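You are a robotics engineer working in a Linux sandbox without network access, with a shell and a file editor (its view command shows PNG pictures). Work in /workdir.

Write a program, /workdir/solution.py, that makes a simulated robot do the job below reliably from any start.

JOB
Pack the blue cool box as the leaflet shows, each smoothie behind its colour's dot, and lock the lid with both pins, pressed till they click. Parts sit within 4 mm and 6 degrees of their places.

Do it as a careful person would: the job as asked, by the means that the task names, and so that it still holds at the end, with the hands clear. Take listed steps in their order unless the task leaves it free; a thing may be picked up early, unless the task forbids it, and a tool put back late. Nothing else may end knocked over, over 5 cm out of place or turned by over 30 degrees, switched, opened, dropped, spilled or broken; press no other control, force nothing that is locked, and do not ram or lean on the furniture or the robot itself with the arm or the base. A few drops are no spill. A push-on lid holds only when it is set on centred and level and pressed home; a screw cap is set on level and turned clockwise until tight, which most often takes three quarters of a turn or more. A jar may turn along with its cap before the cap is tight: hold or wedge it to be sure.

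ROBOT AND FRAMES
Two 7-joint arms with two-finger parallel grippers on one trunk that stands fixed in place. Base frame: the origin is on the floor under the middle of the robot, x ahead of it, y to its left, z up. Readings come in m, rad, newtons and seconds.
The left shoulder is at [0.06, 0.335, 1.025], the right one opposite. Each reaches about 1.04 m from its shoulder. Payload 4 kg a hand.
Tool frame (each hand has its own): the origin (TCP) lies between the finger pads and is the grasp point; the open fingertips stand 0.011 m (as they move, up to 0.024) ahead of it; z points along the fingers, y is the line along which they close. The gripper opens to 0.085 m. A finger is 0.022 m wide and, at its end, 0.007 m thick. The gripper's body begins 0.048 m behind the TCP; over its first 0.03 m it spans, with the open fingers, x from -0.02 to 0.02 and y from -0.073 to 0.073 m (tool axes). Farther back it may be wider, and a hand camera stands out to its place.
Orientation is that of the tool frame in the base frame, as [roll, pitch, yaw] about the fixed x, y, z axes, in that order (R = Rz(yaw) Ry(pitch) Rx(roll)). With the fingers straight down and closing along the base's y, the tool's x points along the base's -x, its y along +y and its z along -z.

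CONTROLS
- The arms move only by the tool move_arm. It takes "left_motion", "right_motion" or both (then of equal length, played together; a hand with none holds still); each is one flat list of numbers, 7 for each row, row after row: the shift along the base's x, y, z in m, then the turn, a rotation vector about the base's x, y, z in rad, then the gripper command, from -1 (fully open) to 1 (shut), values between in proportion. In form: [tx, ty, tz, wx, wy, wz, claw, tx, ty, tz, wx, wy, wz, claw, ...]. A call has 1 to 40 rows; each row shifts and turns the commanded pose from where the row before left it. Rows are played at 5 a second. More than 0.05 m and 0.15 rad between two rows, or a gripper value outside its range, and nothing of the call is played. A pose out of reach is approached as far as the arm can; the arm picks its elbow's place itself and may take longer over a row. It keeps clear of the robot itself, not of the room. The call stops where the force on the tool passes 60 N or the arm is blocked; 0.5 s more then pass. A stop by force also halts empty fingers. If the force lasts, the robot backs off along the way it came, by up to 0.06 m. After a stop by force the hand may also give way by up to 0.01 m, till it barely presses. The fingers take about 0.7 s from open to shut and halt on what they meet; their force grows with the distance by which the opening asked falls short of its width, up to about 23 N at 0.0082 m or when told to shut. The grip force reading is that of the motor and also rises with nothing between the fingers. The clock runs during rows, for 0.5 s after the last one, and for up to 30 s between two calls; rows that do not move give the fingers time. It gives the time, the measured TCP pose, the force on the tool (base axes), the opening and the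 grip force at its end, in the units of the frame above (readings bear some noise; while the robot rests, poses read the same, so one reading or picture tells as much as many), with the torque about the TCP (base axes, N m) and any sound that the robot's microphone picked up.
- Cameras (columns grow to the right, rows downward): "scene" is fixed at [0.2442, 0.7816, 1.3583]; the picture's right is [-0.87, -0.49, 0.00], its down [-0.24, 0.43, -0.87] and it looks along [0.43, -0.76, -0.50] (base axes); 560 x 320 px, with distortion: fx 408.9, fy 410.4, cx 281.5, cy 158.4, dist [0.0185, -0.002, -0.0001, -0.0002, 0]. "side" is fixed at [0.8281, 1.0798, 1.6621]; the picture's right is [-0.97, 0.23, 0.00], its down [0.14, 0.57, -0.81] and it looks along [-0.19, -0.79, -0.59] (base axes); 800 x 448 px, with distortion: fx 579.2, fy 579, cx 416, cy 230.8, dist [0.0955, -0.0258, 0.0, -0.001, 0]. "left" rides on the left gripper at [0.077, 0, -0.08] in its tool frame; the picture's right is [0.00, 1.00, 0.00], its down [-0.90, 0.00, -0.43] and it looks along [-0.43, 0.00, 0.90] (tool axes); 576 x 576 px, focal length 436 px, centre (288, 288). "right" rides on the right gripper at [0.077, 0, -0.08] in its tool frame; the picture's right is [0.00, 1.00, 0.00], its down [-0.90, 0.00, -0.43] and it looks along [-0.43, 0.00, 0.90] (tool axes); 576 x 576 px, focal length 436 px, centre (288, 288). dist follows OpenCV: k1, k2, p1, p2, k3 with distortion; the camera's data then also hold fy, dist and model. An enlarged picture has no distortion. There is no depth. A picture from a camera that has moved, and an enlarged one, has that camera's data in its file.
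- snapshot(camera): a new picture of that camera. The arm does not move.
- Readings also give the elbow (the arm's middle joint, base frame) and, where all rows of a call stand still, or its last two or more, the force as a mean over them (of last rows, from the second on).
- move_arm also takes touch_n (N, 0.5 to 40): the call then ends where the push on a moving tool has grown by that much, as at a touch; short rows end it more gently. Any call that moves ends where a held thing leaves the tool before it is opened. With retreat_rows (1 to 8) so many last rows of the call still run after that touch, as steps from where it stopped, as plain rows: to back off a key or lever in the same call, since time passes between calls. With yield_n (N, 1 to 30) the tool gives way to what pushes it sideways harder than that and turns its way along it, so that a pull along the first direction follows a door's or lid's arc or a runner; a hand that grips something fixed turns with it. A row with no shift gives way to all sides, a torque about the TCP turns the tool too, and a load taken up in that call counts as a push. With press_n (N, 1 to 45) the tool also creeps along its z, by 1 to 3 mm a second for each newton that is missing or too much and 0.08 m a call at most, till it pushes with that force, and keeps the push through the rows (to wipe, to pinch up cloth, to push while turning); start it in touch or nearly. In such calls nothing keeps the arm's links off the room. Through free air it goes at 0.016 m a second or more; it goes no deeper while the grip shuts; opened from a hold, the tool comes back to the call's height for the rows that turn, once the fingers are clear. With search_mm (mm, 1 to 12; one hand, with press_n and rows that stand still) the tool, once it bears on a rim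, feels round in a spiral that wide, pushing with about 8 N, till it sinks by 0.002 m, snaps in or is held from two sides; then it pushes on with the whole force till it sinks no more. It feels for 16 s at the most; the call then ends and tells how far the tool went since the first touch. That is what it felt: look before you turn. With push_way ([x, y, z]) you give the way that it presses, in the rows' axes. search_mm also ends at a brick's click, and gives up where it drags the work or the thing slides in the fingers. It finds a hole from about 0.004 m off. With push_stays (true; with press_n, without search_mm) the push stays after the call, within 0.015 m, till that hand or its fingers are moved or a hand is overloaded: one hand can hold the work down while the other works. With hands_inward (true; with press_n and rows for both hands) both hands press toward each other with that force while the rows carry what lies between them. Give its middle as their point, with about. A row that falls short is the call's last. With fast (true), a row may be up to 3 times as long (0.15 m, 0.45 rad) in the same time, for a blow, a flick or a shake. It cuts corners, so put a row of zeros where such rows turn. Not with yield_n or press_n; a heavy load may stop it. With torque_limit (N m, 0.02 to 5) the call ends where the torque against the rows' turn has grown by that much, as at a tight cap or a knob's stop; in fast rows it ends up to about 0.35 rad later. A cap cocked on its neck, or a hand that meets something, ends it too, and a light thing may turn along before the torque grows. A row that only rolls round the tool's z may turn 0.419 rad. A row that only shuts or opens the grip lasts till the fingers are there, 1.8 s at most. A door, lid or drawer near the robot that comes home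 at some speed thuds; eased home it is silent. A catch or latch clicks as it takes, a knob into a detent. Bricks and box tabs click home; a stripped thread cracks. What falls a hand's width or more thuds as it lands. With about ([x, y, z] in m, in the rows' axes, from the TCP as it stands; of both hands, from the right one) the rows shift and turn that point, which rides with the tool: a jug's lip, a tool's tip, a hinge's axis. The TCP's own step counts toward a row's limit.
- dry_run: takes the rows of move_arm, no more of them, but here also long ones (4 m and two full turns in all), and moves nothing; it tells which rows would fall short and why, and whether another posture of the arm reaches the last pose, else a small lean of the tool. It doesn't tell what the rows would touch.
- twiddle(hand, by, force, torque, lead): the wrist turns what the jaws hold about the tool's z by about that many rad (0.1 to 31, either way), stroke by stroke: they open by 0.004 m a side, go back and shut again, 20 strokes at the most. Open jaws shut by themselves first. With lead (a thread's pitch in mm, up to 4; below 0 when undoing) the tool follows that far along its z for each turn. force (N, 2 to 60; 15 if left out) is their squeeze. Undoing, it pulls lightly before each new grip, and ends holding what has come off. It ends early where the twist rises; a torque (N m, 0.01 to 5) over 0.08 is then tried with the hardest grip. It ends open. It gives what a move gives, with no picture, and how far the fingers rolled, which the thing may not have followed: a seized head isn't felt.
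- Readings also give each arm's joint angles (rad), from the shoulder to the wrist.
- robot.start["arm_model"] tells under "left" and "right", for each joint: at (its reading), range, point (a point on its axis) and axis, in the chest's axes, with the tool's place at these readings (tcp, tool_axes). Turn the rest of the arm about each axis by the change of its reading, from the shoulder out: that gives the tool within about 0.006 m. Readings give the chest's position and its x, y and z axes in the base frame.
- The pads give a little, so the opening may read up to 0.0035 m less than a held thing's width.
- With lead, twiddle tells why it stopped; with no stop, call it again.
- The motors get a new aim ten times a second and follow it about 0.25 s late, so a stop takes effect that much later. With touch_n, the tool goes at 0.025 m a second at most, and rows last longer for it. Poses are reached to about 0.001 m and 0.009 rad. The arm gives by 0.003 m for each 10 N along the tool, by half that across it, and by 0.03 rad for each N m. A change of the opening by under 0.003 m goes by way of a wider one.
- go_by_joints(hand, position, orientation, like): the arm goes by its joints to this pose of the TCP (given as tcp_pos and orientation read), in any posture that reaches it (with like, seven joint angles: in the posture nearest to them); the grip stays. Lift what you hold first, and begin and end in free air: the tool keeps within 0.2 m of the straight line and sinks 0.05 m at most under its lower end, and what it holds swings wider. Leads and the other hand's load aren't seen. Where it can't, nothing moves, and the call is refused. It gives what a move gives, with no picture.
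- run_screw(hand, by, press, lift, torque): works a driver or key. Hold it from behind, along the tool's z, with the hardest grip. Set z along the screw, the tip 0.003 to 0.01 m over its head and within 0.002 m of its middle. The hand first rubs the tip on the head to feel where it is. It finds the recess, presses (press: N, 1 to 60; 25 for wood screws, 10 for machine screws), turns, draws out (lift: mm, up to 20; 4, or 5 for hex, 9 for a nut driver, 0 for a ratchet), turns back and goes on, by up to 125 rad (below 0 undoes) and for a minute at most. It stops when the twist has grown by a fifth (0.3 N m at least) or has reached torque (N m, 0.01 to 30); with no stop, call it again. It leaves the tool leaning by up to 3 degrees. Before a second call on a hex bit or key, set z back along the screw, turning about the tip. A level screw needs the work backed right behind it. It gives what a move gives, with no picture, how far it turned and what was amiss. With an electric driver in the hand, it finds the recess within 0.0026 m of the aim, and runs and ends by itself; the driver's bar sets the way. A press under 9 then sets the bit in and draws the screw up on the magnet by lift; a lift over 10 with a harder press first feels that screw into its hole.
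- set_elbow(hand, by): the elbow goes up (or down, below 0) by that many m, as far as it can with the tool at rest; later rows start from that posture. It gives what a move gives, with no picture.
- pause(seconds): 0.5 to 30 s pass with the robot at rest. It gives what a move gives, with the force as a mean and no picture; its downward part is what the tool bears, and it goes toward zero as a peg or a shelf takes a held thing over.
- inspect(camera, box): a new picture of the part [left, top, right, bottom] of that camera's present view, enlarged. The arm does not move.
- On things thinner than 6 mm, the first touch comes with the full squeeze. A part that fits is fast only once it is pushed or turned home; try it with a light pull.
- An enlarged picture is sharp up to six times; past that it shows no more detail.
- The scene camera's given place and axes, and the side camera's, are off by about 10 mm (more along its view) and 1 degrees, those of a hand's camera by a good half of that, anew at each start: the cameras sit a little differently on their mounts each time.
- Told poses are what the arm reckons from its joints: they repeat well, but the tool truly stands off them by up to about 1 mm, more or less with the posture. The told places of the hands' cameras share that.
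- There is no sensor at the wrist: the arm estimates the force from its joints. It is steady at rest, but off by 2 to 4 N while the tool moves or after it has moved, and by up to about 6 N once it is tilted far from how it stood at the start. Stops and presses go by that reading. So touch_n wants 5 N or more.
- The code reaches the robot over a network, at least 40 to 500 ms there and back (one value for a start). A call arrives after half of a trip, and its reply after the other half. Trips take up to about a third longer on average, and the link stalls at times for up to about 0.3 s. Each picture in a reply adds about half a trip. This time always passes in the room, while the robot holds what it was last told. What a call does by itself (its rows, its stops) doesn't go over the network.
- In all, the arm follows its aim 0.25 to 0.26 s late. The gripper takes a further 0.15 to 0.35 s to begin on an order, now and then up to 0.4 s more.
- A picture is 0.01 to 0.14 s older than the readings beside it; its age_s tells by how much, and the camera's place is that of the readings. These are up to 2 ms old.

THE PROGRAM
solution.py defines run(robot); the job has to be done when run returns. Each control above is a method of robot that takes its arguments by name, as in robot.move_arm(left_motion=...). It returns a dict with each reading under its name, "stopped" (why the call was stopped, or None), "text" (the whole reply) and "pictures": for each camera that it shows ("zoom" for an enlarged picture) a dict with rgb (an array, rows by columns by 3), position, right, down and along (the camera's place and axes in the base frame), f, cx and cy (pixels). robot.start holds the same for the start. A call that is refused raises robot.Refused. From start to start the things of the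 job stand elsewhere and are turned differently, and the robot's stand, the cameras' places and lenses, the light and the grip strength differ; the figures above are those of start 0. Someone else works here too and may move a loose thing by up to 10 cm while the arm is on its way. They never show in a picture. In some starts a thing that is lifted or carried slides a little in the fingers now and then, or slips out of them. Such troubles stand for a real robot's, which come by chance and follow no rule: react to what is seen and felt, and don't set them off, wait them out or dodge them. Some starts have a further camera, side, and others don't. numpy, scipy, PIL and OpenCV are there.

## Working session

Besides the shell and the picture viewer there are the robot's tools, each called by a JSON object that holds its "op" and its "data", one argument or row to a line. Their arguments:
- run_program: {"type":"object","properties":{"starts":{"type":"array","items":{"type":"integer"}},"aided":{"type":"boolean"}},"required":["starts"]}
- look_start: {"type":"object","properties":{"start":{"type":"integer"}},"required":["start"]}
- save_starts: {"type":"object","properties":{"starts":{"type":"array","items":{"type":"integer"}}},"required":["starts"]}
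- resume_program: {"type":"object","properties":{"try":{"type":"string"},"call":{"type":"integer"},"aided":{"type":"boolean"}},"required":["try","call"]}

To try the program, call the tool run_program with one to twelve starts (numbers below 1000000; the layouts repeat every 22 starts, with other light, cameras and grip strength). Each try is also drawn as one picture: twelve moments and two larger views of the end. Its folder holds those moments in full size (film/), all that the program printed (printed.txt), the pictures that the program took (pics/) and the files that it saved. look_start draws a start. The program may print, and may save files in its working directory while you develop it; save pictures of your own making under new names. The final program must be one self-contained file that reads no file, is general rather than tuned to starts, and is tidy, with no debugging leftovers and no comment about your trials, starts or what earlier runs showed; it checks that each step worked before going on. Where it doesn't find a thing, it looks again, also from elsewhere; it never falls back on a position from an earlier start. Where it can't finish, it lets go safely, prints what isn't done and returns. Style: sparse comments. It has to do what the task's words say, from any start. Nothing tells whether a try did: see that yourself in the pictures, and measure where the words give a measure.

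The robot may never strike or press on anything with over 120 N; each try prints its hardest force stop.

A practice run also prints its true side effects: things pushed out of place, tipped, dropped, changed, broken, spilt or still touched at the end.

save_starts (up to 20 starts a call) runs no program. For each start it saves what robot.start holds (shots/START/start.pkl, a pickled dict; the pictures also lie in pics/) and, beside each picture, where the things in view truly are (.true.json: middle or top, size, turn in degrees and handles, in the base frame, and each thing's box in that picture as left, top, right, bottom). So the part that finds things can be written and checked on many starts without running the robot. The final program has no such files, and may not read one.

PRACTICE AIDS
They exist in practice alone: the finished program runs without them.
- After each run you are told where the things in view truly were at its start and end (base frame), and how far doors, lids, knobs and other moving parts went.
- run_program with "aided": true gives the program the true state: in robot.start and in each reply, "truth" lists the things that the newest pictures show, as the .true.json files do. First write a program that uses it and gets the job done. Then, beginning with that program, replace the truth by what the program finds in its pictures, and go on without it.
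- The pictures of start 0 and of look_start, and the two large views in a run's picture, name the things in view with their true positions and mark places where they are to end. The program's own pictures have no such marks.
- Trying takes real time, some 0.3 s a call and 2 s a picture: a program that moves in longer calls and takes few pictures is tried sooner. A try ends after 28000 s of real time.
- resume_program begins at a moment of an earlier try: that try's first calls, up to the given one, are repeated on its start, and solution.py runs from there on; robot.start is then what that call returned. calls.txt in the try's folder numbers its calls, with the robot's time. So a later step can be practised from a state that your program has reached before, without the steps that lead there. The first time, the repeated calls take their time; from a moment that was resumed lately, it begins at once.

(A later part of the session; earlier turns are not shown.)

```bash
cd /workdir && ls runs/003_start0 runs/003_start0/pics; cat runs/003_start0/calls.txt | cut -c1-200; grep -v -e right_ -e chest runs/003_start0/printed.txt | head -130
```

```text
runs/003_start0:
calls.txt
film
film.png
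log.pkl
pics
printed.txt
solution.py

runs/003_start0/pics:
000_left.json
000_left.png
000_right.json
000_right.png
000_scene.json
000_scene.png
000_side.json
000_side.png
002_left.json
002_left.png
003_zoom.json
003_zoom.png
005_left.json
005_left.png
008_left.json
008_left.png
010_left.json
010_left.png
013_left.json
013_left.png
017_left.json
017_left.png
018_zoom.json
018_zoom.png
020_left.json
020_left.png
022_left.json
022_left.png
026_right.json
026_right.png
029_right.json
029_right.png
030_zoom.json
030_zoom.png
1 2.4 s move_arm
2 2.5 s snapshot
3 2.7 s inspect
4 4.6 s move_arm
5 4.7 s snapshot
6 6.3 s move_arm
7 6.4 s snapshot
8 8.6 s move_arm
9 8.7 s snapshot
10 13.2 s move_arm
11 13.3 s snapshot
12 15.8 s move_arm
13 18.4 s move_arm
14 18.5 s snapshot
15 18.8 s inspect
16 20.5 s move_arm
17 20.6 s snapshot
18 22.7 s move_arm
19 22.8 s snapshot
20 26.1 s move_arm
21 29.6 s move_arm
22 29.8 s snapshot
23 32.4 s move_arm
24 32.5 s snapshot
25 32.7 s inspect
[0.7, 0.27, 1.1] 0 -35 time: 2.4
left_tcp_pos: [0.7003, 0.271, 1.0998]
left_orientation: [3.138, 0.609, 3.138]
left_wrist_force: [-1.6, 2.1, -1.0]
left_wrist_torque: [-0.26, -0.35, 0.06]
left_finger_gap: 0.0852
left_gripper_force: 0.0
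left_joint angles: [-0.155, 0.424, -0.438, 1.367, 0.401, 0.812, 2.756]
left_elbow: [0.2278, 0.3619, 1.4089]
left joints allow a turn about the tool's z of: [0.698, -6.283]
SNAP leaf taken ['stopped', 'text', 'taken', 'truth', 'pictures']
INSP leafz 1.53 times; it has an f, cx and cy of its own {'position': array([0.5909, 0.2699, 1.1209]), 'right': array([0.0012, 1.    , 0.0052]), 'down': array([ 0.4923, -0.0051,  0.8704]), 'along': array([ 0.8704,  0.0015, -0.4923]), 'f': 667.2, 'cx': 288.0, 'cy': 288.0, 'age_s': 0.032, 'rgb': (576, 576, 3)}
[0.62, 0.29, 1.0] 0 0 time: 4.6
left_tcp_pos: [0.6195, 0.2887, 0.9993]
left_orientation: [-3.141, -0.002, -3.142]
left_wrist_force: [0.0, 0.6, 0.9]
left_wrist_torque: [-0.06, 0.06, 0.2]
left_finger_gap: 0.0852
left_gripper_force: 0.1
left_joint angles: [-0.147, 0.686, -0.457, 1.086, 0.286, 1.429, 2.882]
left_elbow: [0.3209, 0.3751, 1.3522]
left joints allow a turn about the tool's z of: [0.349, -6.283]
SNAP board taken ['stopped', 'text', 'taken', 'truth', 'pictures']
[0.66, 0.29, 1.0] 0 25.6 time: 6.3
left_tcp_pos: [0.6456, 0.2897, 1.0006]
left_orientation: [3.139, -0.278, -3.138]
left_wrist_force: [1.3, 0.6, 0.7]
left_wrist_torque: [-0.14, 0.24, 0.13]
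left_finger_gap: 0.0852
left_gripper_force: 0.1
left_joint angles: [0.021, 1.054, -0.264, 0.326, 0.201, 2.047, 3.023]
left_elbow: [0.4251, 0.328, 1.2339]
left hand out of reach, approached as far as the arm can: row 3 (row 3: joint 6, 7 at its end (1 is at the shoulder); short by 0.004 m and 0.052 rad)
left joints allow a turn about the tool's z of: [0.0, -6.109]
SNAP boardtop taken ['stopped', 'text', 'taken', 'truth', 'pictures']
[0.78, 0.29, 0.92] 0 0 time: 8.6
left_tcp_pos: [0.6997, 0.2902, 0.9672]
left_orientation: [3.14, -0.166, -3.14]
left_wrist_force: [0.2, 0.5, 1.8]
left_wrist_torque: [-0.12, -0.01, 0.27]
left_finger_gap: 0.0852
left_gripper_force: 0.0
left_joint angles: [0.052, 1.216, -0.314, 0.04, 0.3, 2.053, 3.072]
left_elbow: [0.4541, 0.315, 1.1731]
left hand out of reach, approached as far as the arm can: row 2 (row 2: joint 4, 6, 7 at its end (1 is at the shoulder); short by 0.014 m and 0.017 rad)
left joints allow a turn about the tool's z of: [0.0, -6.109]
SNAP lid taken ['stopped', 'text', 'taken', 'truth', 'pictures']
[0.45, 0.29, 0.88] 0 -30 time: 13.2
left_tcp_pos: [0.4494, 0.29, 0.88]
left_orientation: [3.138, 0.522, -3.141]
left_wrist_force: [-0.5, 1.9, -1.2]
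left_wrist_torque: [-0.15, -0.19, 0.0]
left_finger_gap: 0.0852
left_gripper_force: 0.1
left_joint angles: [0.602, 0.265, 0.527, 2.463, 0.747, -0.098, 2.251]
left_elbow: [0.1571, 0.2711, 1.4299]
left joints allow a turn about the tool's z of: [1.396, -6.283]
SNAP boardfront taken ['stopped', 'text', 'taken', 'truth', 'pictures']
[0.45, 0.29, 1.0] 0 0 time: 15.8
left_tcp_pos: [0.4504, 0.2909, 1.0002]
left_orientation: [-3.136, 0.002, 3.14]
left_wrist_force: [1.9, 0.4, 0.2]
left_wrist_torque: [-0.03, 0.19, -0.05]
left_finger_gap: 0.0852
left_gripper_force: 0.0
left_joint angles: [-0.356, 0.3, -0.586, 1.712, 0.173, 1.18, 2.869]
left_elbow: [0.171, 0.378, 1.4279]
left joints allow a turn about the tool's z of: [1.222, -6.283]
[0.84, 0.0, 1.0] 0 25.6 time: 18.4
left_tcp_pos: [0.6419, 0.1464, 0.9994]
left_orientation: [3.14, -0.223, -3.138]
left_wrist_force: [1.7, 0.8, 0.4]
left_wrist_torque: [-0.13, 0.31, 0.16]
left_finger_gap: 0.0852
left_gripper_force: 0.2
left_joint angles: [0.229, 1.103, -0.461, 0.225, 0.344, 2.044, 2.775]
left_elbow: [0.4261, 0.2508, 1.2171]
left hand out of reach, approached as far as the arm can: row 7 (row 7: joint 6 at its end (1 is at the shoulder); short by 0.022 m and 0.017 rad)
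left joints allow a turn about the tool's z of: [0.175, -5.934]
SNAP boxtop taken ['stopped', 'text', 'taken', 'truth', 'pictures']
INSP boxtopz 1.92 times; it has an f, cx and cy of its own {'position': array([0.5845, 0.1456, 1.0938]), 'right': array([-0.0037,  1.    ,  0.0029]), 'down': array([0.975 , 0.0031, 0.2221]), 'along': array([ 0.2221,  0.0036, -0.975 ]), 'f': 836.2, 'cx': 288.0, 'cy': 288.0, 'age_s': 0.03, 'rgb': (576, 576, 3)}
[0.8, 0.0, 0.95] 0 0 time: 20.5
left_tcp_pos: [0.6497, 0.139, 0.9963]
left_orientation: [3.14, -0.201, -3.134]
left_wrist_force: [1.6, -0.2, -0.5]
left_wrist_torque: [-0.08, 0.23, 0.04]
left_finger_gap: 0.0852
left_gripper_force: 0.2
left_joint angles: [0.278, 1.117, -0.089, 0.168, 0.021, 2.051, 2.819]
left_elbow: [0.4249, 0.2319, 1.2101]
left hand out of reach, approached as far as the arm can: row 1 (row 1: joint 6 at its end (1 is at the shoulder); short by 0.026 m and 0.017 rad)
left joints allow a turn about the tool's z of: [0.175, -5.934]
SNAP box taken ['stopped', 'text', 'taken', 'truth', 'pictures']
[0.64, 0.0, 0.92] 0 -20 time: 22.7
left_tcp_pos: [0.6394, 0.0003, 0.9199]
left_orientation: [3.14, 0.349, 3.138]
left_wrist_force: [-0.2, 2.5, -0.6]
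left_wrist_torque: [-0.38, -0.07, -0.11]
left_finger_gap: 0.0852
left_gripper_force: 0.1
left_joint angles: [0.548, 0.757, -0.113, 1.211, 0.353, 0.916, 2.346]
left_elbow: [0.3091, 0.1841, 1.331]
left joints allow a turn about the tool's z of: [0.873, -6.283]
SNAP boxfront taken ['stopped', 'text', 'taken', 'truth', 'pictures']
[0.5, 0.3, 1.05] 0 0 time: 26.1
left_tcp_pos: [0.5008, 0.2991, 1.0502]
left_orientation: [3.14, -0.001, 3.14]
left_wrist_force: [1.1, 1.1, 0.7]
left_wrist_torque: [-0.17, 0.15, 0.05]
left_finger_gap: 0.0852
left_gripper_force: 0.1
left_joint angles: [-0.089, 0.339, -0.223, 1.442, 0.075, 1.372, 3.005]
left_elbow: [0.197, 0.348, 1.422]
left joints allow a turn about the tool's z of: [0.175, -6.283]
[0.64, -0.31, 1.0] 0 0 time: 29.6
left_tcp_pos: [0.5008, 0.299, 1.05]
left_orientation: [-3.141, -0.001, 3.14]
left_wrist_force: [0.6, 1.1, 0.7]
left_wrist_torque: [-0.27, 0.04, 0.06]
left_finger_gap: 0.0852
left_gripper_force: 0.2
left_joint angles: [-0.089, 0.339, -0.223, 1.443, 0.075, 1.37, 3.005]
left_elbow: [0.197, 0.348, 1.422]
right joints allow a turn about the tool's z of: [0.0, -6.283]
SNAP bottles taken ['stopped', 'text', 'taken', 'truth', 'pictures']
[0.76, -0.3, 0.9] 0 0 time: 32.4
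left_tcp_pos: [0.5008, 0.299, 1.0499]
left_orientation: [-3.141, -0.001, 3.14]
left_wrist_force: [0.0, 0.5, 0.6]
left_wrist_torque: [-0.07, -0.09, 0.06]
```

View /workdir/runs/003_start0/film.png

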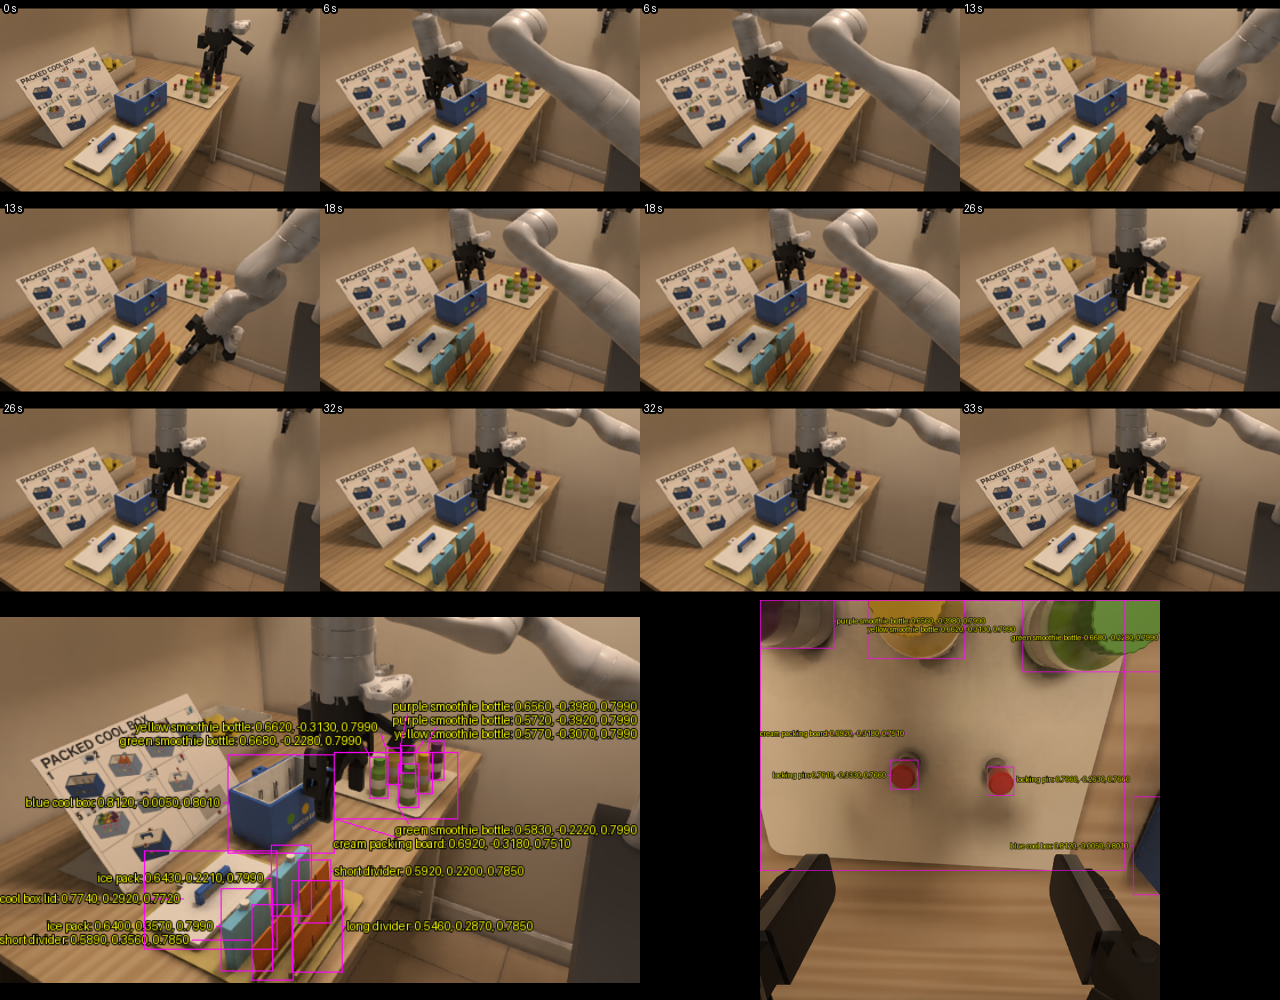

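```bash
cd /workdir && cat > dev/mont.py <<'E'
import sys,cv2,numpy as np
# usage: mont.py out cols scale rot files...
out,cols,sc,rot=sys.argv[1],int(sys.argv[2]),float(sys.argv[3]),int(sys.argv[4])
ims=[]
for f in sys.argv[5:]:
    im=cv2.imread(f)
    if rot: im=im[::-1,::-1].copy()
    im=cv2.resize(im,None,fx=sc,fy=sc,interpolation=cv2.INTER_CUBIC if sc>1 else cv2.INTER_AREA)
    cv2.putText(im,f.split('/')[-1],(4,14),0,0.5,(0,255,255),1)
    ims.append(im)
H=max(i.shape[0] for i in ims);W=max(i.shape[1] for i in ims)
ims=[cv2.copyMakeBorder(i,0,H-i.shape[0],0,W-i.shape[1],0) for i in ims]
while len(ims)%cols: ims.append(np.zeros_like(ims[0]))
cv2.imwrite(out,np.vstack([np.hstack(ims[i:i+cols]) for i in range(0,len(ims),cols)]))
E
P=runs/003_start0/pics; python3 dev/mont.py dev/a.png 2 1.6 1 $P/002_left.png $P/003_zoom.png;  python3 dev/mont.py dev/b.png 3 1.1 1 $P/005_left.png $P/010_left.png $P/013_left.png $P/022_left.png $P/026_right.png $P/030_zoom.png
```

```text
(no output)
```

View /workdir/dev/a.png

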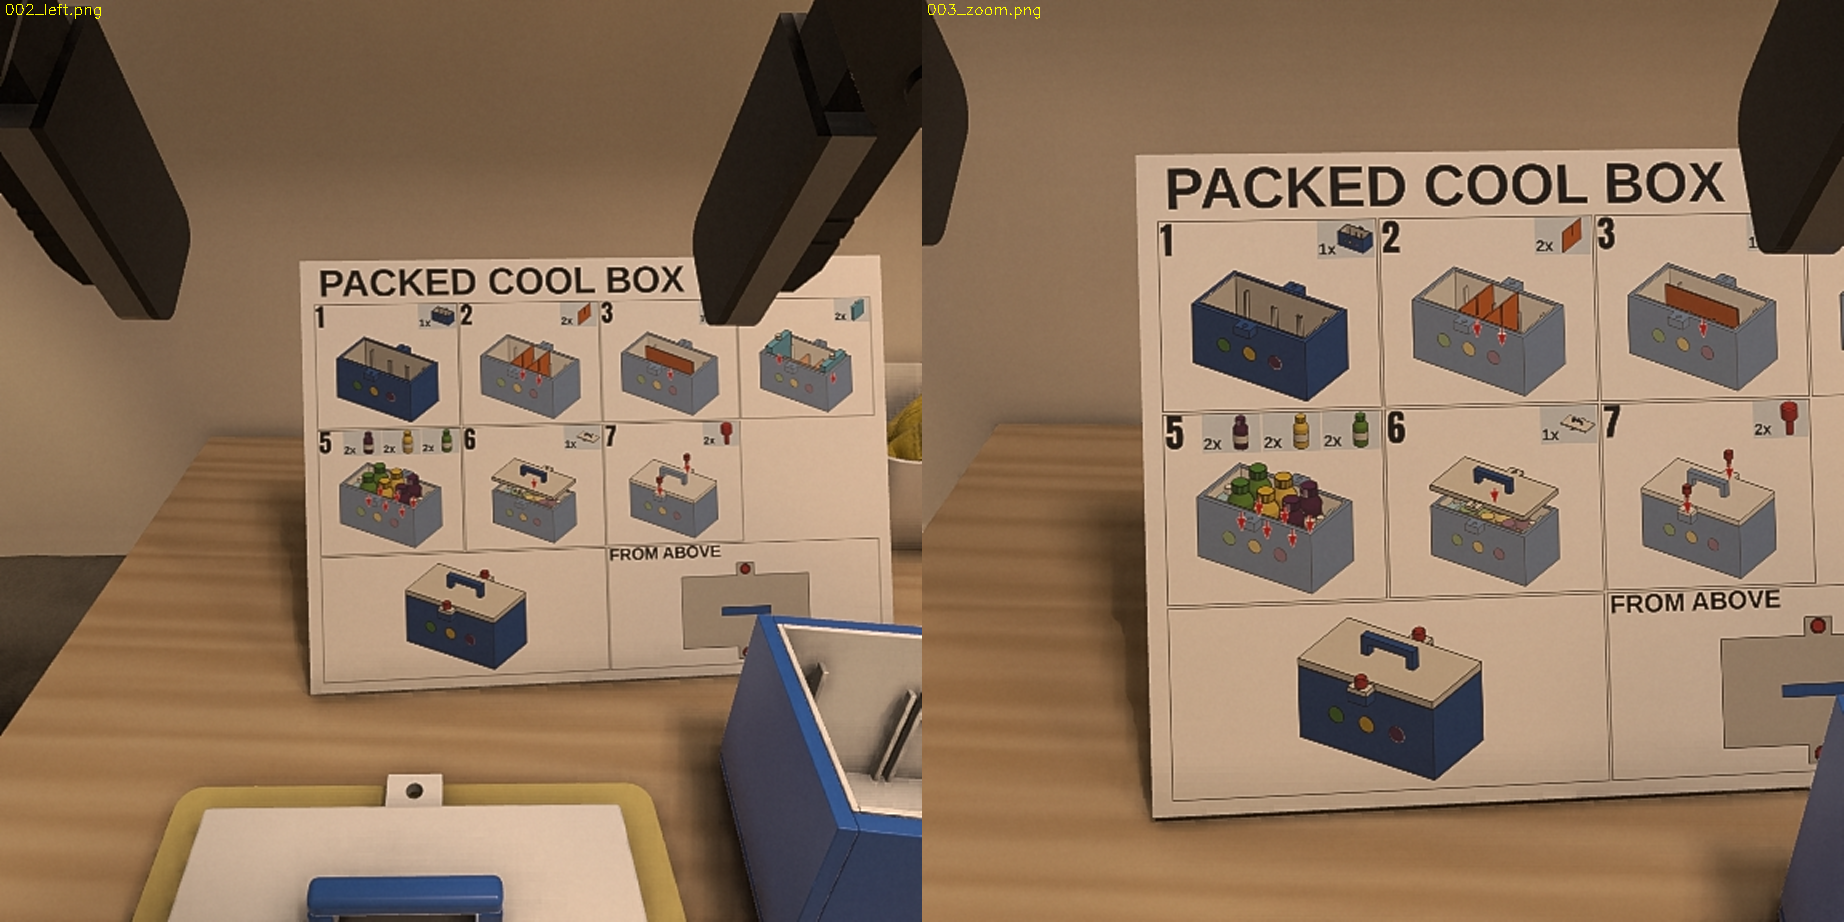

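View /workdir/dev/b.png

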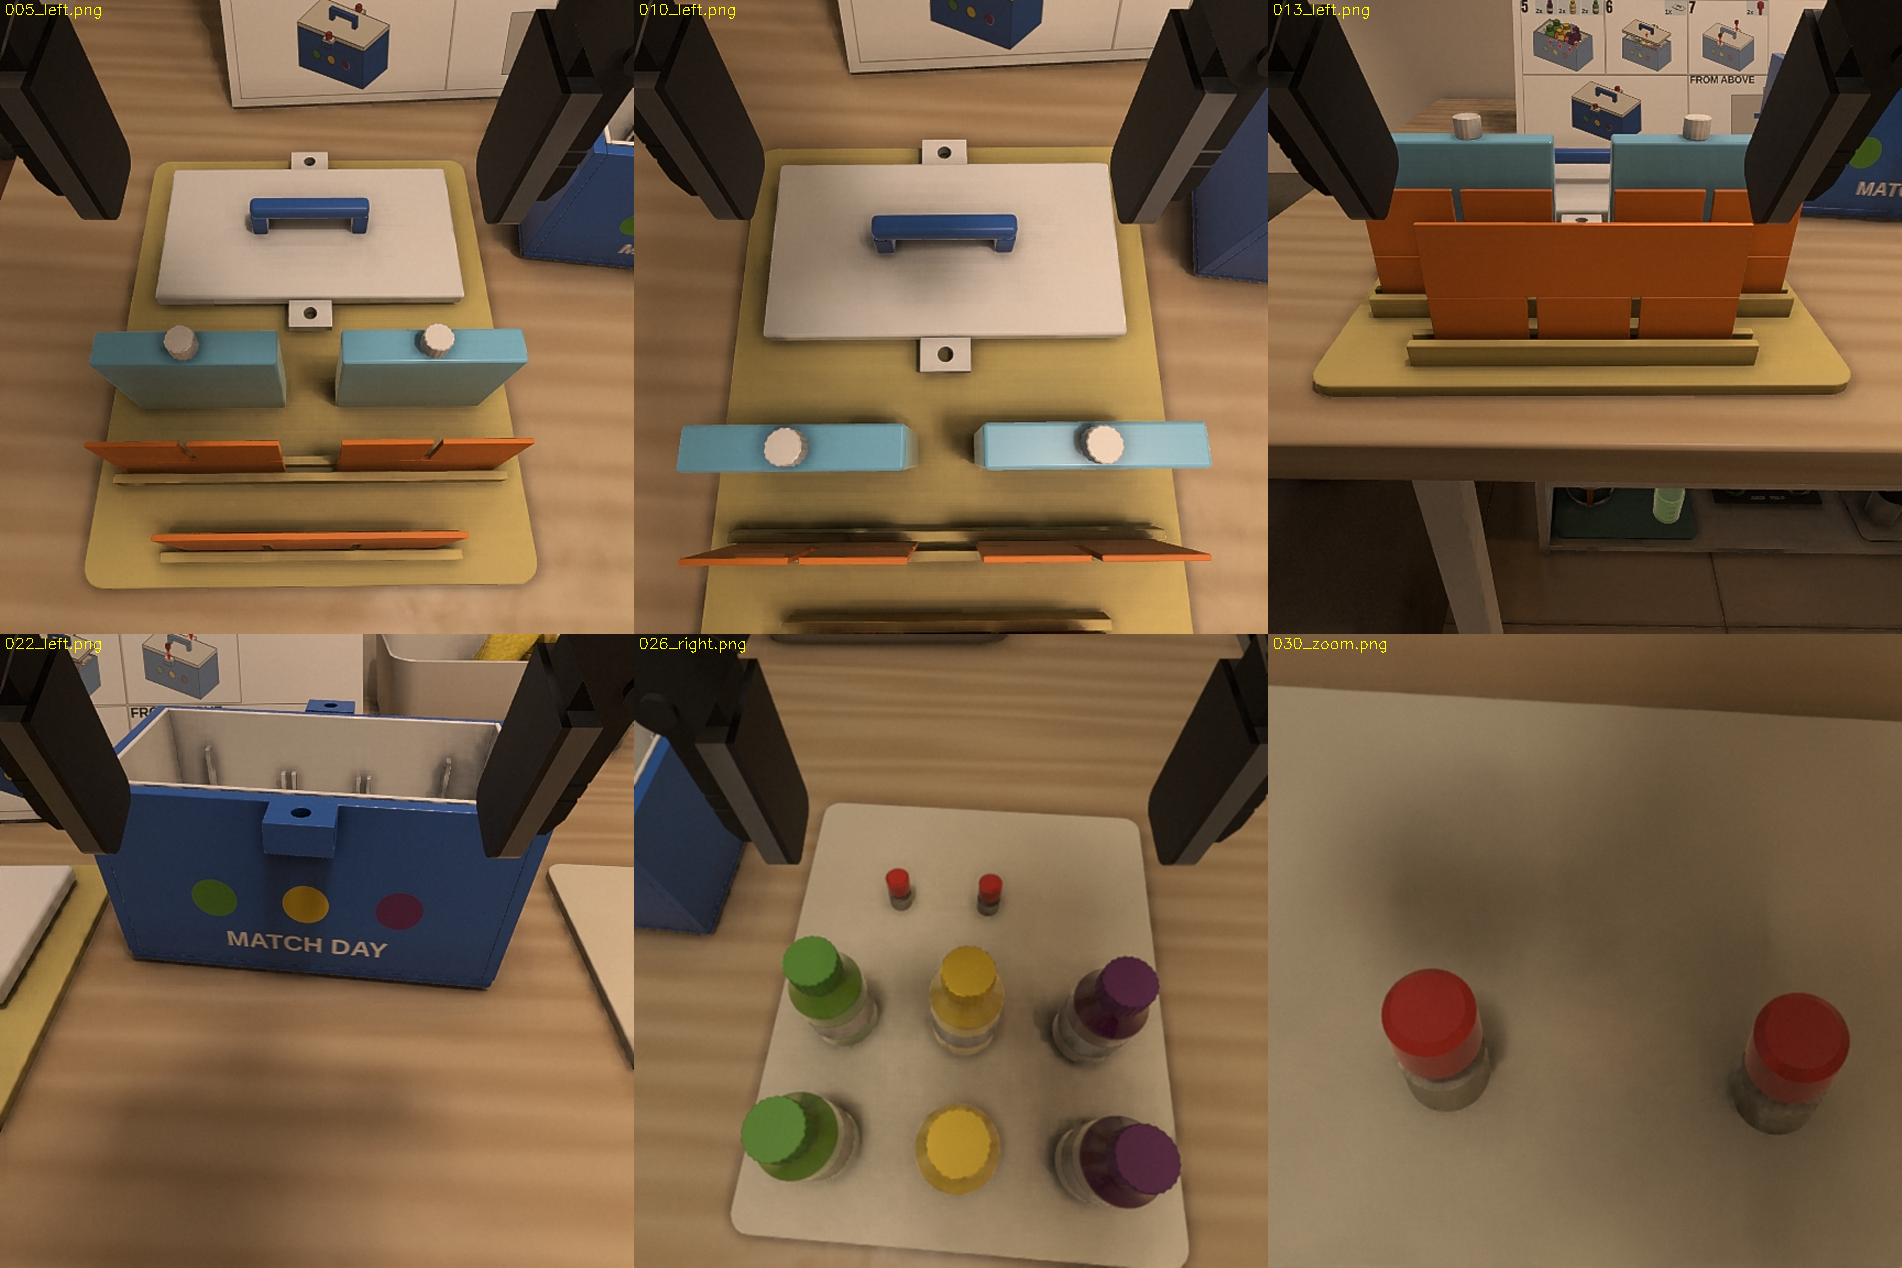

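```bash
cd /workdir && cat > dev/base.py <<'E'
import numpy as np, pickle
from scipy.spatial.transform import Rotation as Rot
DOWN=np.diag([-1.,1,-1])
def Rz(a): return Rot.from_euler('z',a,degrees=True).as_matrix()
def Ry(a): return Rot.from_euler('y',a,degrees=True).as_matrix()
def ori(yaw,tilt=0): return Rz(yaw)@DOWN@Ry(tilt)
def pose(r,h): return np.array(r[h+'_tcp_pos']), Rot.from_euler('xyz',r[h+'_orientation']).as_matrix()
def claw(gap): return float(np.clip(1-2*gap/0.085,-1,1))
class X:
    def __init__(s,robot):
        s.robot=robot; s.r=robot.start; s.log=[]; s.g={'left':-1,'right':-1}
        s.cmd={h:pose(s.r,h) for h in s.g}
    def brief(s,h,tag=''):
        r=s.r
        extra=[l for l in r['text'].split('\n') if not l.startswith(('left_','right_','chest','time'))]
        print(tag,'t',r['time'],r[h+'_tcp_pos'],r[h+'_orientation'],'F',r[h+'_wrist_force'],'gap',r[h+'_finger_gap'],r[h+'_gripper_force'],r[h+'_joint angles'],r['stopped'],extra)
    def go(s,h,p,R=None,gap=None,step=0.04,hold=0,**kw):
        p0,R0=s.cmd[h]
        if R is None: R=R0
        if p is None: p=p0
        if gap is not None: s.g[h]=claw(gap)
        d=np.array(p)-p0; w=Rot.from_matrix(R@R0.T).as_rotvec()
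        n=min(40-hold,int(max(np.linalg.norm(d)/step,np.linalg.norm(w)/0.14))+1)
        s.r=s.robot.move_arm(**{h+'_motion':(list(d/n)+list(w/n)+[s.g[h]])*n+([0]*6+[s.g[h]])*hold},**kw)
        s.cmd[h]=(np.array(p,float),R)
        if s.r['stopped'] or 'out of reach' in s.r['text']: s.cmd[h]=pose(s.r,h)
        s.brief(h,str(np.round(p,4)))
        return s.r
    def snap(s,c,tag):
        r=s.robot.snapshot(camera=c); s.log.append((tag,c,r['pictures'][c],{k:v for k,v in s.r.items() if k!='pictures'},r.get('truth'))); return r
    def insp(s,c,box,tag):
        r=s.robot.inspect(camera=c,box=box); s.log.append((tag,c,r['pictures']['zoom'],{k:v for k,v in s.r.items() if k!='pictures'},r.get('truth'))); return r
    def save(s): pickle.dump(s.log,open('log.pkl','wb'))
def find(tr,name): return [t for t in tr if t['name']==name]
E
cat dev/base.py > solution.py; cat >> solution.py <<'E'
def run(robot):
    x=X(robot)
    try: main(x,robot)
    finally: x.save()
def main(x,robot):
    tr=robot.start['truth']
    b=find(tr,'blue cool box')[0]; c=np.array(b['centre']); a=b['yaw']+90
    L='left'
    x.go(L,[0.55,0.15,1.02],ori(90,0))
    x.go(L,None); x.go(L,None)
    x.go(L,[0.74,0.0,1.0],ori(180+a,28)); x.go(L,None); x.snap(L,'box_far')
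    R=ori(180+a,25)
    g=c+Rz(a)@[-0.078,0,0]; g[2]=0.853
    p=g-0.012*R[:,2]
    x.go(L,p+[0,0,0.05],R,gap=0.06); x.snap(L,'lug')
    x.go(L,p,step=0.015); x.go(L,None,gap=0); x.snap(L,'luggrip')
    x.go(L,p+[0,0,0.003],hold=3)
    x.go(L,p+[-0.05,0,0.001],step=0.01)
    x.go(L,[0.58-0.083,-0.01,p[2]+0.001],ori(180,25),step=0.012)
    x.go(L,None,gap=0.06)
    x.go(L,[0.50,-0.01,0.98],gap=0.085,hold=1); x.snap(L,'top')
    x.go(L,[0.58,-0.01,0.96],ori(180,0),hold=1); x.snap(L,'v180')
    x.insp(L,[144,144,432,432],'v180z')
    x.go(L,[0.58,-0.01,0.96],ori(270,0),hold=1); x.snap(L,'v270')
    x.go(L,[0.58,0.0,0.96],ori(90,0),hold=1); x.snap(L,'v90')
    x.go(L,[0.58,0.06,1.02],ori(90,25),hold=1); x.snap(L,'v90t')
    x.go(L,[0.56,0.0,0.94],ori(20,-10),hold=1); x.snap(L,'v20')
    x.insp('side',[250,100,510,300],'side')
    x.insp('scene',[200,50,420,220],'scene')
    x.go(L,[0.6,0.29,1.0],ori(90,0),hold=1); x.snap(L,'b90')
    x.go(L,[0.6,0.29,0.98],ori(180,10),hold=1); x.snap(L,'b180')
    x.go(L,[0.62,0.29,0.98],ori(270,0),hold=1); x.snap(L,'b270')
    x.go(L,[0.62,0.36,0.90],ori(270,-35),hold=1); x.snap(L,'b270low')
    x.go(L,[0.6,0.29,1.0],ori(180,0),gap=0.003,hold=1); x.snap(L,'closed')
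    x.insp('scene',[130,0,400,200],'scene2')
E
```

```text
(no output)
```

{"op": "run_program", "data": {
  "starts": [0],
  "aided": true
}}

```text
start 0: the program ran to its end; ended at 54 s after 41 calls; force stops 0; side effects: none; picture: runs/004_start0/film.png
truly, at the start (base frame, m): blue cool box middle [0.812, -0.005, 0.801], turned -96.0 degrees; short divider middle [0.589, 0.356, 0.785], turned -89.0 degrees; short divider middle [0.592, 0.22, 0.785], turned -89.0 degrees; long divider middle [0.546, 0.287, 0.785], turned -89.0 degrees; ice pack middle [0.64, 0.357, 0.799], turned 1.0 degrees; ice pack middle [0.643, 0.221, 0.799], turned 1.0 degrees; green smoothie bottle middle [0.583, -0.222, 0.799], turned -94.0 degrees; green smoothie bottle middle [0.668, -0.228, 0.799], turned -94.0 degrees; yellow smoothie bottle middle [0.577, -0.307, 0.799], turned -94.0 degrees; yellow smoothie bottle middle [0.662, -0.313, 0.799], turned -94.0 degrees; purple smoothie bottle middle [0.572, -0.392, 0.799], turned -94.0 degrees; purple smoothie bottle middle [0.656, -0.398, 0.799], turned -94.0 degrees; cool box lid middle [0.774, 0.292, 0.772], turned -89.0 degrees; locking pin middle [0.766, -0.263, 0.766], turned -94.0 degrees; locking pin middle [0.761, -0.333, 0.766], turned -94.0 degrees; yellow packing board middle [0.692, 0.29, 0.751], turned -89.0 degrees
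truly, at the end (base frame, m): blue cool box middle [0.582, -0.01, 0.801], turned -90.0 degrees; short divider middle [0.589, 0.356, 0.785], turned -89.0 degrees; short divider middle [0.592, 0.22, 0.785], turned -89.0 degrees; long divider middle [0.546, 0.287, 0.785], turned -89.0 degrees; ice pack middle [0.64, 0.357, 0.799], turned 1.0 degrees; ice pack middle [0.643, 0.221, 0.799], turned 1.0 degrees; green smoothie bottle middle [0.583, -0.222, 0.799], turned -94.0 degrees; green smoothie bottle middle [0.668, -0.228, 0.799], turned -94.0 degrees; yellow smoothie bottle middle [0.577, -0.307, 0.799], turned -94.0 degrees; yellow smoothie bottle middle [0.662, -0.313, 0.799], turned -94.0 degrees; purple smoothie bottle middle [0.572, -0.392, 0.799], turned -94.0 degrees; purple smoothie bottle middle [0.656, -0.398, 0.799], turned -94.0 degrees; cool box lid middle [0.774, 0.292, 0.772], turned -89.0 degrees; locking pin middle [0.766, -0.263, 0.766], turned -94.0 degrees; locking pin middle [0.761, -0.333, 0.766], turned -94.0 degrees; yellow packing board middle [0.692, 0.29, 0.751], turned -89.0 degrees
-1.902] None ["left joints allow a turn about the tool's z of: [5.411, -1.222]"]
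[0.58 0.   0.96] t 34.9 [0.5796, -0.0063, 0.9597] [-3.141, 0.002, 3.039] F [0.4, 0.0, 0.8] gap 0.0852 0.0 [1.0, 1.251, 1.847, 0.92, -1.47, 1.976, -3.054] None ['left hand out of reach, approached as far as the arm can: row 12 (row 12: joint 7 at its end (1 is at the shoulder); short by 0.001 m and 0.14 rad)', "left joints allow a turn about the tool's z of: [6.109, 0.0]"]
[0.58 0.06 1.02] t 36.0 [0.5779, -0.0063, 0.96] [3.142, 0.0, 3.047] F [1.2, 0.3, -0.3] gap 0.0852 0.1 [1.005, 1.251, 1.845, 0.927, -1.466, 1.976, -3.06] None ['left hand out of reach, approached as far as the arm can: row 1 (row 1: joint 7 at its end (1 is at the shoulder); short by 0.007 m and 0.122 rad)', "left joints allow a turn about the tool's z of: [6.109, 0.0]"]
[0.56 0.   0.94] t 37.0 [0.5767, -0.0046, 0.9583] [3.136, 0.007, 3.065] F [2.4, 0.8, 0.4] gap 0.0852 0.0 [0.998, 1.312, 1.99, 0.948, -1.592, 2.051, -3.063] None ['left hand out of reach, approached as far as the arm can: row 1 (row 1: joint 6, 7 at its end (1 is at the shoulder); short by 0.005 m and 0.105 rad)', "left joints allow a turn about the tool's z of: [6.109, 0.0]"]
[0.6  0.29 1.  ] t 38.5 [0.5756, 0.0008, 0.9592] [-3.14, 0.01, 3.087] F [0.6, -0.8, 0.2] gap 0.0852 0.0 [1.002, 1.312, 1.99, 0.977, -1.581, 2.049, -3.06] None ['left hand out of reach, approached as far as the arm can: row 1 (row 1: joint 6, 7 at its end (1 is at the shoulder); short by 0.019 m and 0.122 rad)', "left joints allow a turn about the tool's z of: [6.109, 0.0]"]
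[0.6  0.29 0.98] t 44.2 [0.6011, 0.2901, 0.98] [3.138, -0.174, -0.002] F [-0.1, 0.4, 0.6] gap 0.0852 0.0 [0.759, 0.742, 1.272, 1.482, -0.805, 1.288, 0.552] None ["left joints allow a turn about the tool's z of: [3.84, -3.84]"]
[0.62 0.29 0.98] t 47.6 [0.6218, 0.2909, 0.9795] [3.134, 0.002, 1.571] F [0.4, -0.5, 0.2] gap 0.0852 0.1 [0.632, 0.993, 1.485, 1.176, -1.009, 1.71, -1.011] None ["left joints allow a turn about the tool's z of: [4.538, -2.094]"]
[0.62 0.36 0.9 ] t 49.7 [0.6217, 0.3607, 0.8999] [-3.142, 0.607, 1.567] F [0.2, -0.2, -0.7] gap 0.0852 0.1 [0.087, 1.037, 1.021, 1.21, -1.241, 1.801, -0.689] None ["left joints allow a turn about the tool's z of: [3.84, -2.269]"]
[0.6  0.29 1.  ] t 53.1 [0.6018, 0.2909, 1.0001] [3.136, 0.0, -0.001] F [-0.2, 0.0, -1.1] gap 0.0036 0.0 [0.559, 0.735, 1.019, 1.208, -0.613, 1.506, 0.367] None ["left joints allow a turn about the tool's z of: [3.142, -3.665]"]
```

```bash
cd /workdir && head -16 runs/004_start0/printed.txt | cut -c1-230; P=runs/004_start0/pics; ls $P/*.png;  python3 dev/mont.py dev/b.png 4 0.85 0 $(ls $P/*.png | grep -v 000_ | head -16)
```

```text
[0.55 0.15 1.02] t 3.0 [0.55, 0.1498, 1.0203] [3.138, 0.002, -1.569] F [-0.3, 2.0, 1.4] gap 0.0852 0.0 [0.251, 0.543, -0.176, 1.215, 0.093, 1.395, 1.15] None ["left joints allow a turn about the tool's z of: [2.443, -4.887]"]
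[0.55 0.15 1.02] t 3.9 [0.5501, 0.1502, 1.0203] [3.14, 0.002, -1.572] F [-0.6, 1.5, 0.8] gap 0.0852 0.2 [0.251, 0.543, -0.176, 1.216, 0.093, 1.393, 1.152] None ["left joints allow a turn about the tool's z of: [2.443, -4.887]"]
[0.55 0.15 1.02] t 4.7 [0.5501, 0.1502, 1.0204] [3.14, 0.002, -1.572] F [-0.7, 1.8, 0.9] gap 0.0852 0.2 [0.251, 0.543, -0.176, 1.216, 0.093, 1.393, 1.154] None ["left joints allow a turn about the tool's z of: [2.443, -4.887]"]
[0.74 0.   1.  ] t 8.3 [0.7399, 0.0007, 1.0007] [3.138, -0.491, -0.103] F [-0.2, 2.0, -0.2] gap 0.0852 0.0 [0.627, 0.822, 0.253, 0.878, -0.007, 0.998, -0.389] None ["left joints allow a turn about the tool's z of: [3.84, -2.967]"]
[0.74 0.   1.  ] t 9.3 [0.7399, 0.0007, 1.0008] [3.138, -0.491, -0.103] F [-0.6, 2.0, -0.1] gap 0.0852 0.1 [0.627, 0.822, 0.253, 0.878, -0.007, 0.998, -0.389] None ["left joints allow a turn about the tool's z of: [3.84, -2.967]"]
[0.7294 0.0037 0.9139] t 11.5 [0.7301, 0.0041, 0.9136] [3.14, -0.438, -0.105] F [0.0, 2.2, -0.2] gap 0.0604 0.1 [0.621, 0.883, 0.232, 1.016, -0.017, 0.848, -0.394] None ["left joints allow a turn about the tool's z of: [3.84, -3.1
[0.7294 0.0037 0.8639] t 13.1 [0.7294, 0.0041, 0.8641] [3.14, -0.438, -0.103] F [-0.9, 1.5, 0.4] gap 0.0604 0.1 [0.625, 0.934, 0.23, 1.079, -0.019, 0.737, -0.407] None ["left joints allow a turn about the tool's z of: [4.014, -3.1
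[0.7294 0.0037 0.8639] t 15.1 [0.729, 0.0042, 0.8642] [3.14, -0.435, -0.106] F [-2.6, 0.9, 1.6] gap 0.032 22.7 [0.621, 0.934, 0.227, 1.077, -0.021, 0.74, -0.403] None ["left joints allow a turn about the tool's z of: [4.014, -3.14
[0.7294 0.0037 0.8669] t 16.7 [0.7297, 0.0045, 0.865] [3.14, -0.43, -0.11] F [1.0, 0.4, -4.7] gap 0.032 22.6 [0.618, 0.934, 0.223, 1.07, -0.021, 0.75, -0.398] None ["left joints allow a turn about the tool's z of: [4.014, -3.142]"
[0.6794 0.0037 0.8649] t 18.6 [0.6807, 0.0044, 0.8651] [3.138, -0.433, -0.103] F [2.4, 2.7, -5.9] gap 0.032 22.9 [0.693, 0.84, 0.251, 1.283, -0.003, 0.641, -0.454] None ["left joints allow a turn about the tool's z of: [4.189, -3.
[ 0.497  -0.01    0.8649] t 22.4 [0.4984, -0.0101, 0.8646] [3.135, -0.435, 0.005] F [4.4, 2.0, -4.4] gap 0.032 22.8 [1.161, 0.639, 0.499, 1.78, 0.028, 0.466, -0.82] None ["left joints allow a turn about the tool's z of: [4.712, -3
[ 0.497  -0.01    0.8649] t 24.2 [0.498, -0.0102, 0.8646] [3.137, -0.435, 0.005] F [-0.2, 1.5, -0.4] gap 0.0596 0.0 [1.162, 0.639, 0.499, 1.78, 0.028, 0.468, -0.822] None ["left joints allow a turn about the tool's z of: [4.712, -
[ 0.5  -0.01  0.98] t 25.7 [0.5008, -0.0099, 0.9811] [3.135, -0.435, 0.006] F [0.3, 1.8, -0.1] gap 0.0852 0.1 [1.183, 0.469, 0.531, 1.618, 0.077, 0.784, -0.789] None ["left joints allow a turn about the tool's z of: [4.363, -3.142
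[ 0.58 -0.01  0.96] t 27.5 [0.5804, -0.0097, 0.9611] [3.138, 0.002, 0.002] F [0.9, 0.2, 0.1] gap 0.0852 0.1 [0.7, 0.833, 0.325, 0.878, -0.243, 1.463, -0.452] None ["left joints allow a turn about the tool's z of: [3.84, -2.793]"]
[ 0.58 -0.01  0.96] t 31.2 [0.5805, -0.0099, 0.9608] [3.138, 0.002, 1.572] F [0.9, 0.1, 0.5] gap 0.0852 0.1 [0.822, 0.867, 0.649, 0.892, -0.48, 1.501, -1.902] None ["left joints allow a turn about the tool's z of: [5.411, -1.222]"
[0.58 0.   0.96] t 34.9 [0.5796, -0.0063, 0.9597] [-3.141, 0.002, 3.039] F [0.4, 0.0, 0.8] gap 0.0852 0.0 [1.0, 1.251, 1.847, 0.92, -1.47, 1.976, -3.054] None ['left hand out of reach, approached as far as the arm can: row 12 (row
runs/004_start0/pics/000_left.png
runs/004_start0/pics/000_right.png
runs/004_start0/pics/000_scene.png
runs/004_start0/pics/000_side.png
runs/004_start0/pics/007_left.png
runs/004_start0/pics/009_left.png
runs/004_start0/pics/013_left.png
runs/004_start0/pics/020_left.png
runs/004_start0/pics/023_left.png
runs/004_start0/pics/024_zoom.png
runs/004_start0/pics/026_left.png
runs/004_start0/pics/029_left.png
runs/004_start0/pics/031_left.png
runs/004_start0/pics/033_left.png
runs/004_start0/pics/034_zoom.png
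runs/004_start0/pics/035_zoom.png
runs/004_start0/pics/037_left.png
runs/004_start0/pics/040_left.png
runs/004_start0/pics/042_left.png
runs/004_start0/pics/045_left.png
runs/004_start0/pics/047_left.png
runs/004_start0/pics/048_zoom.png
```

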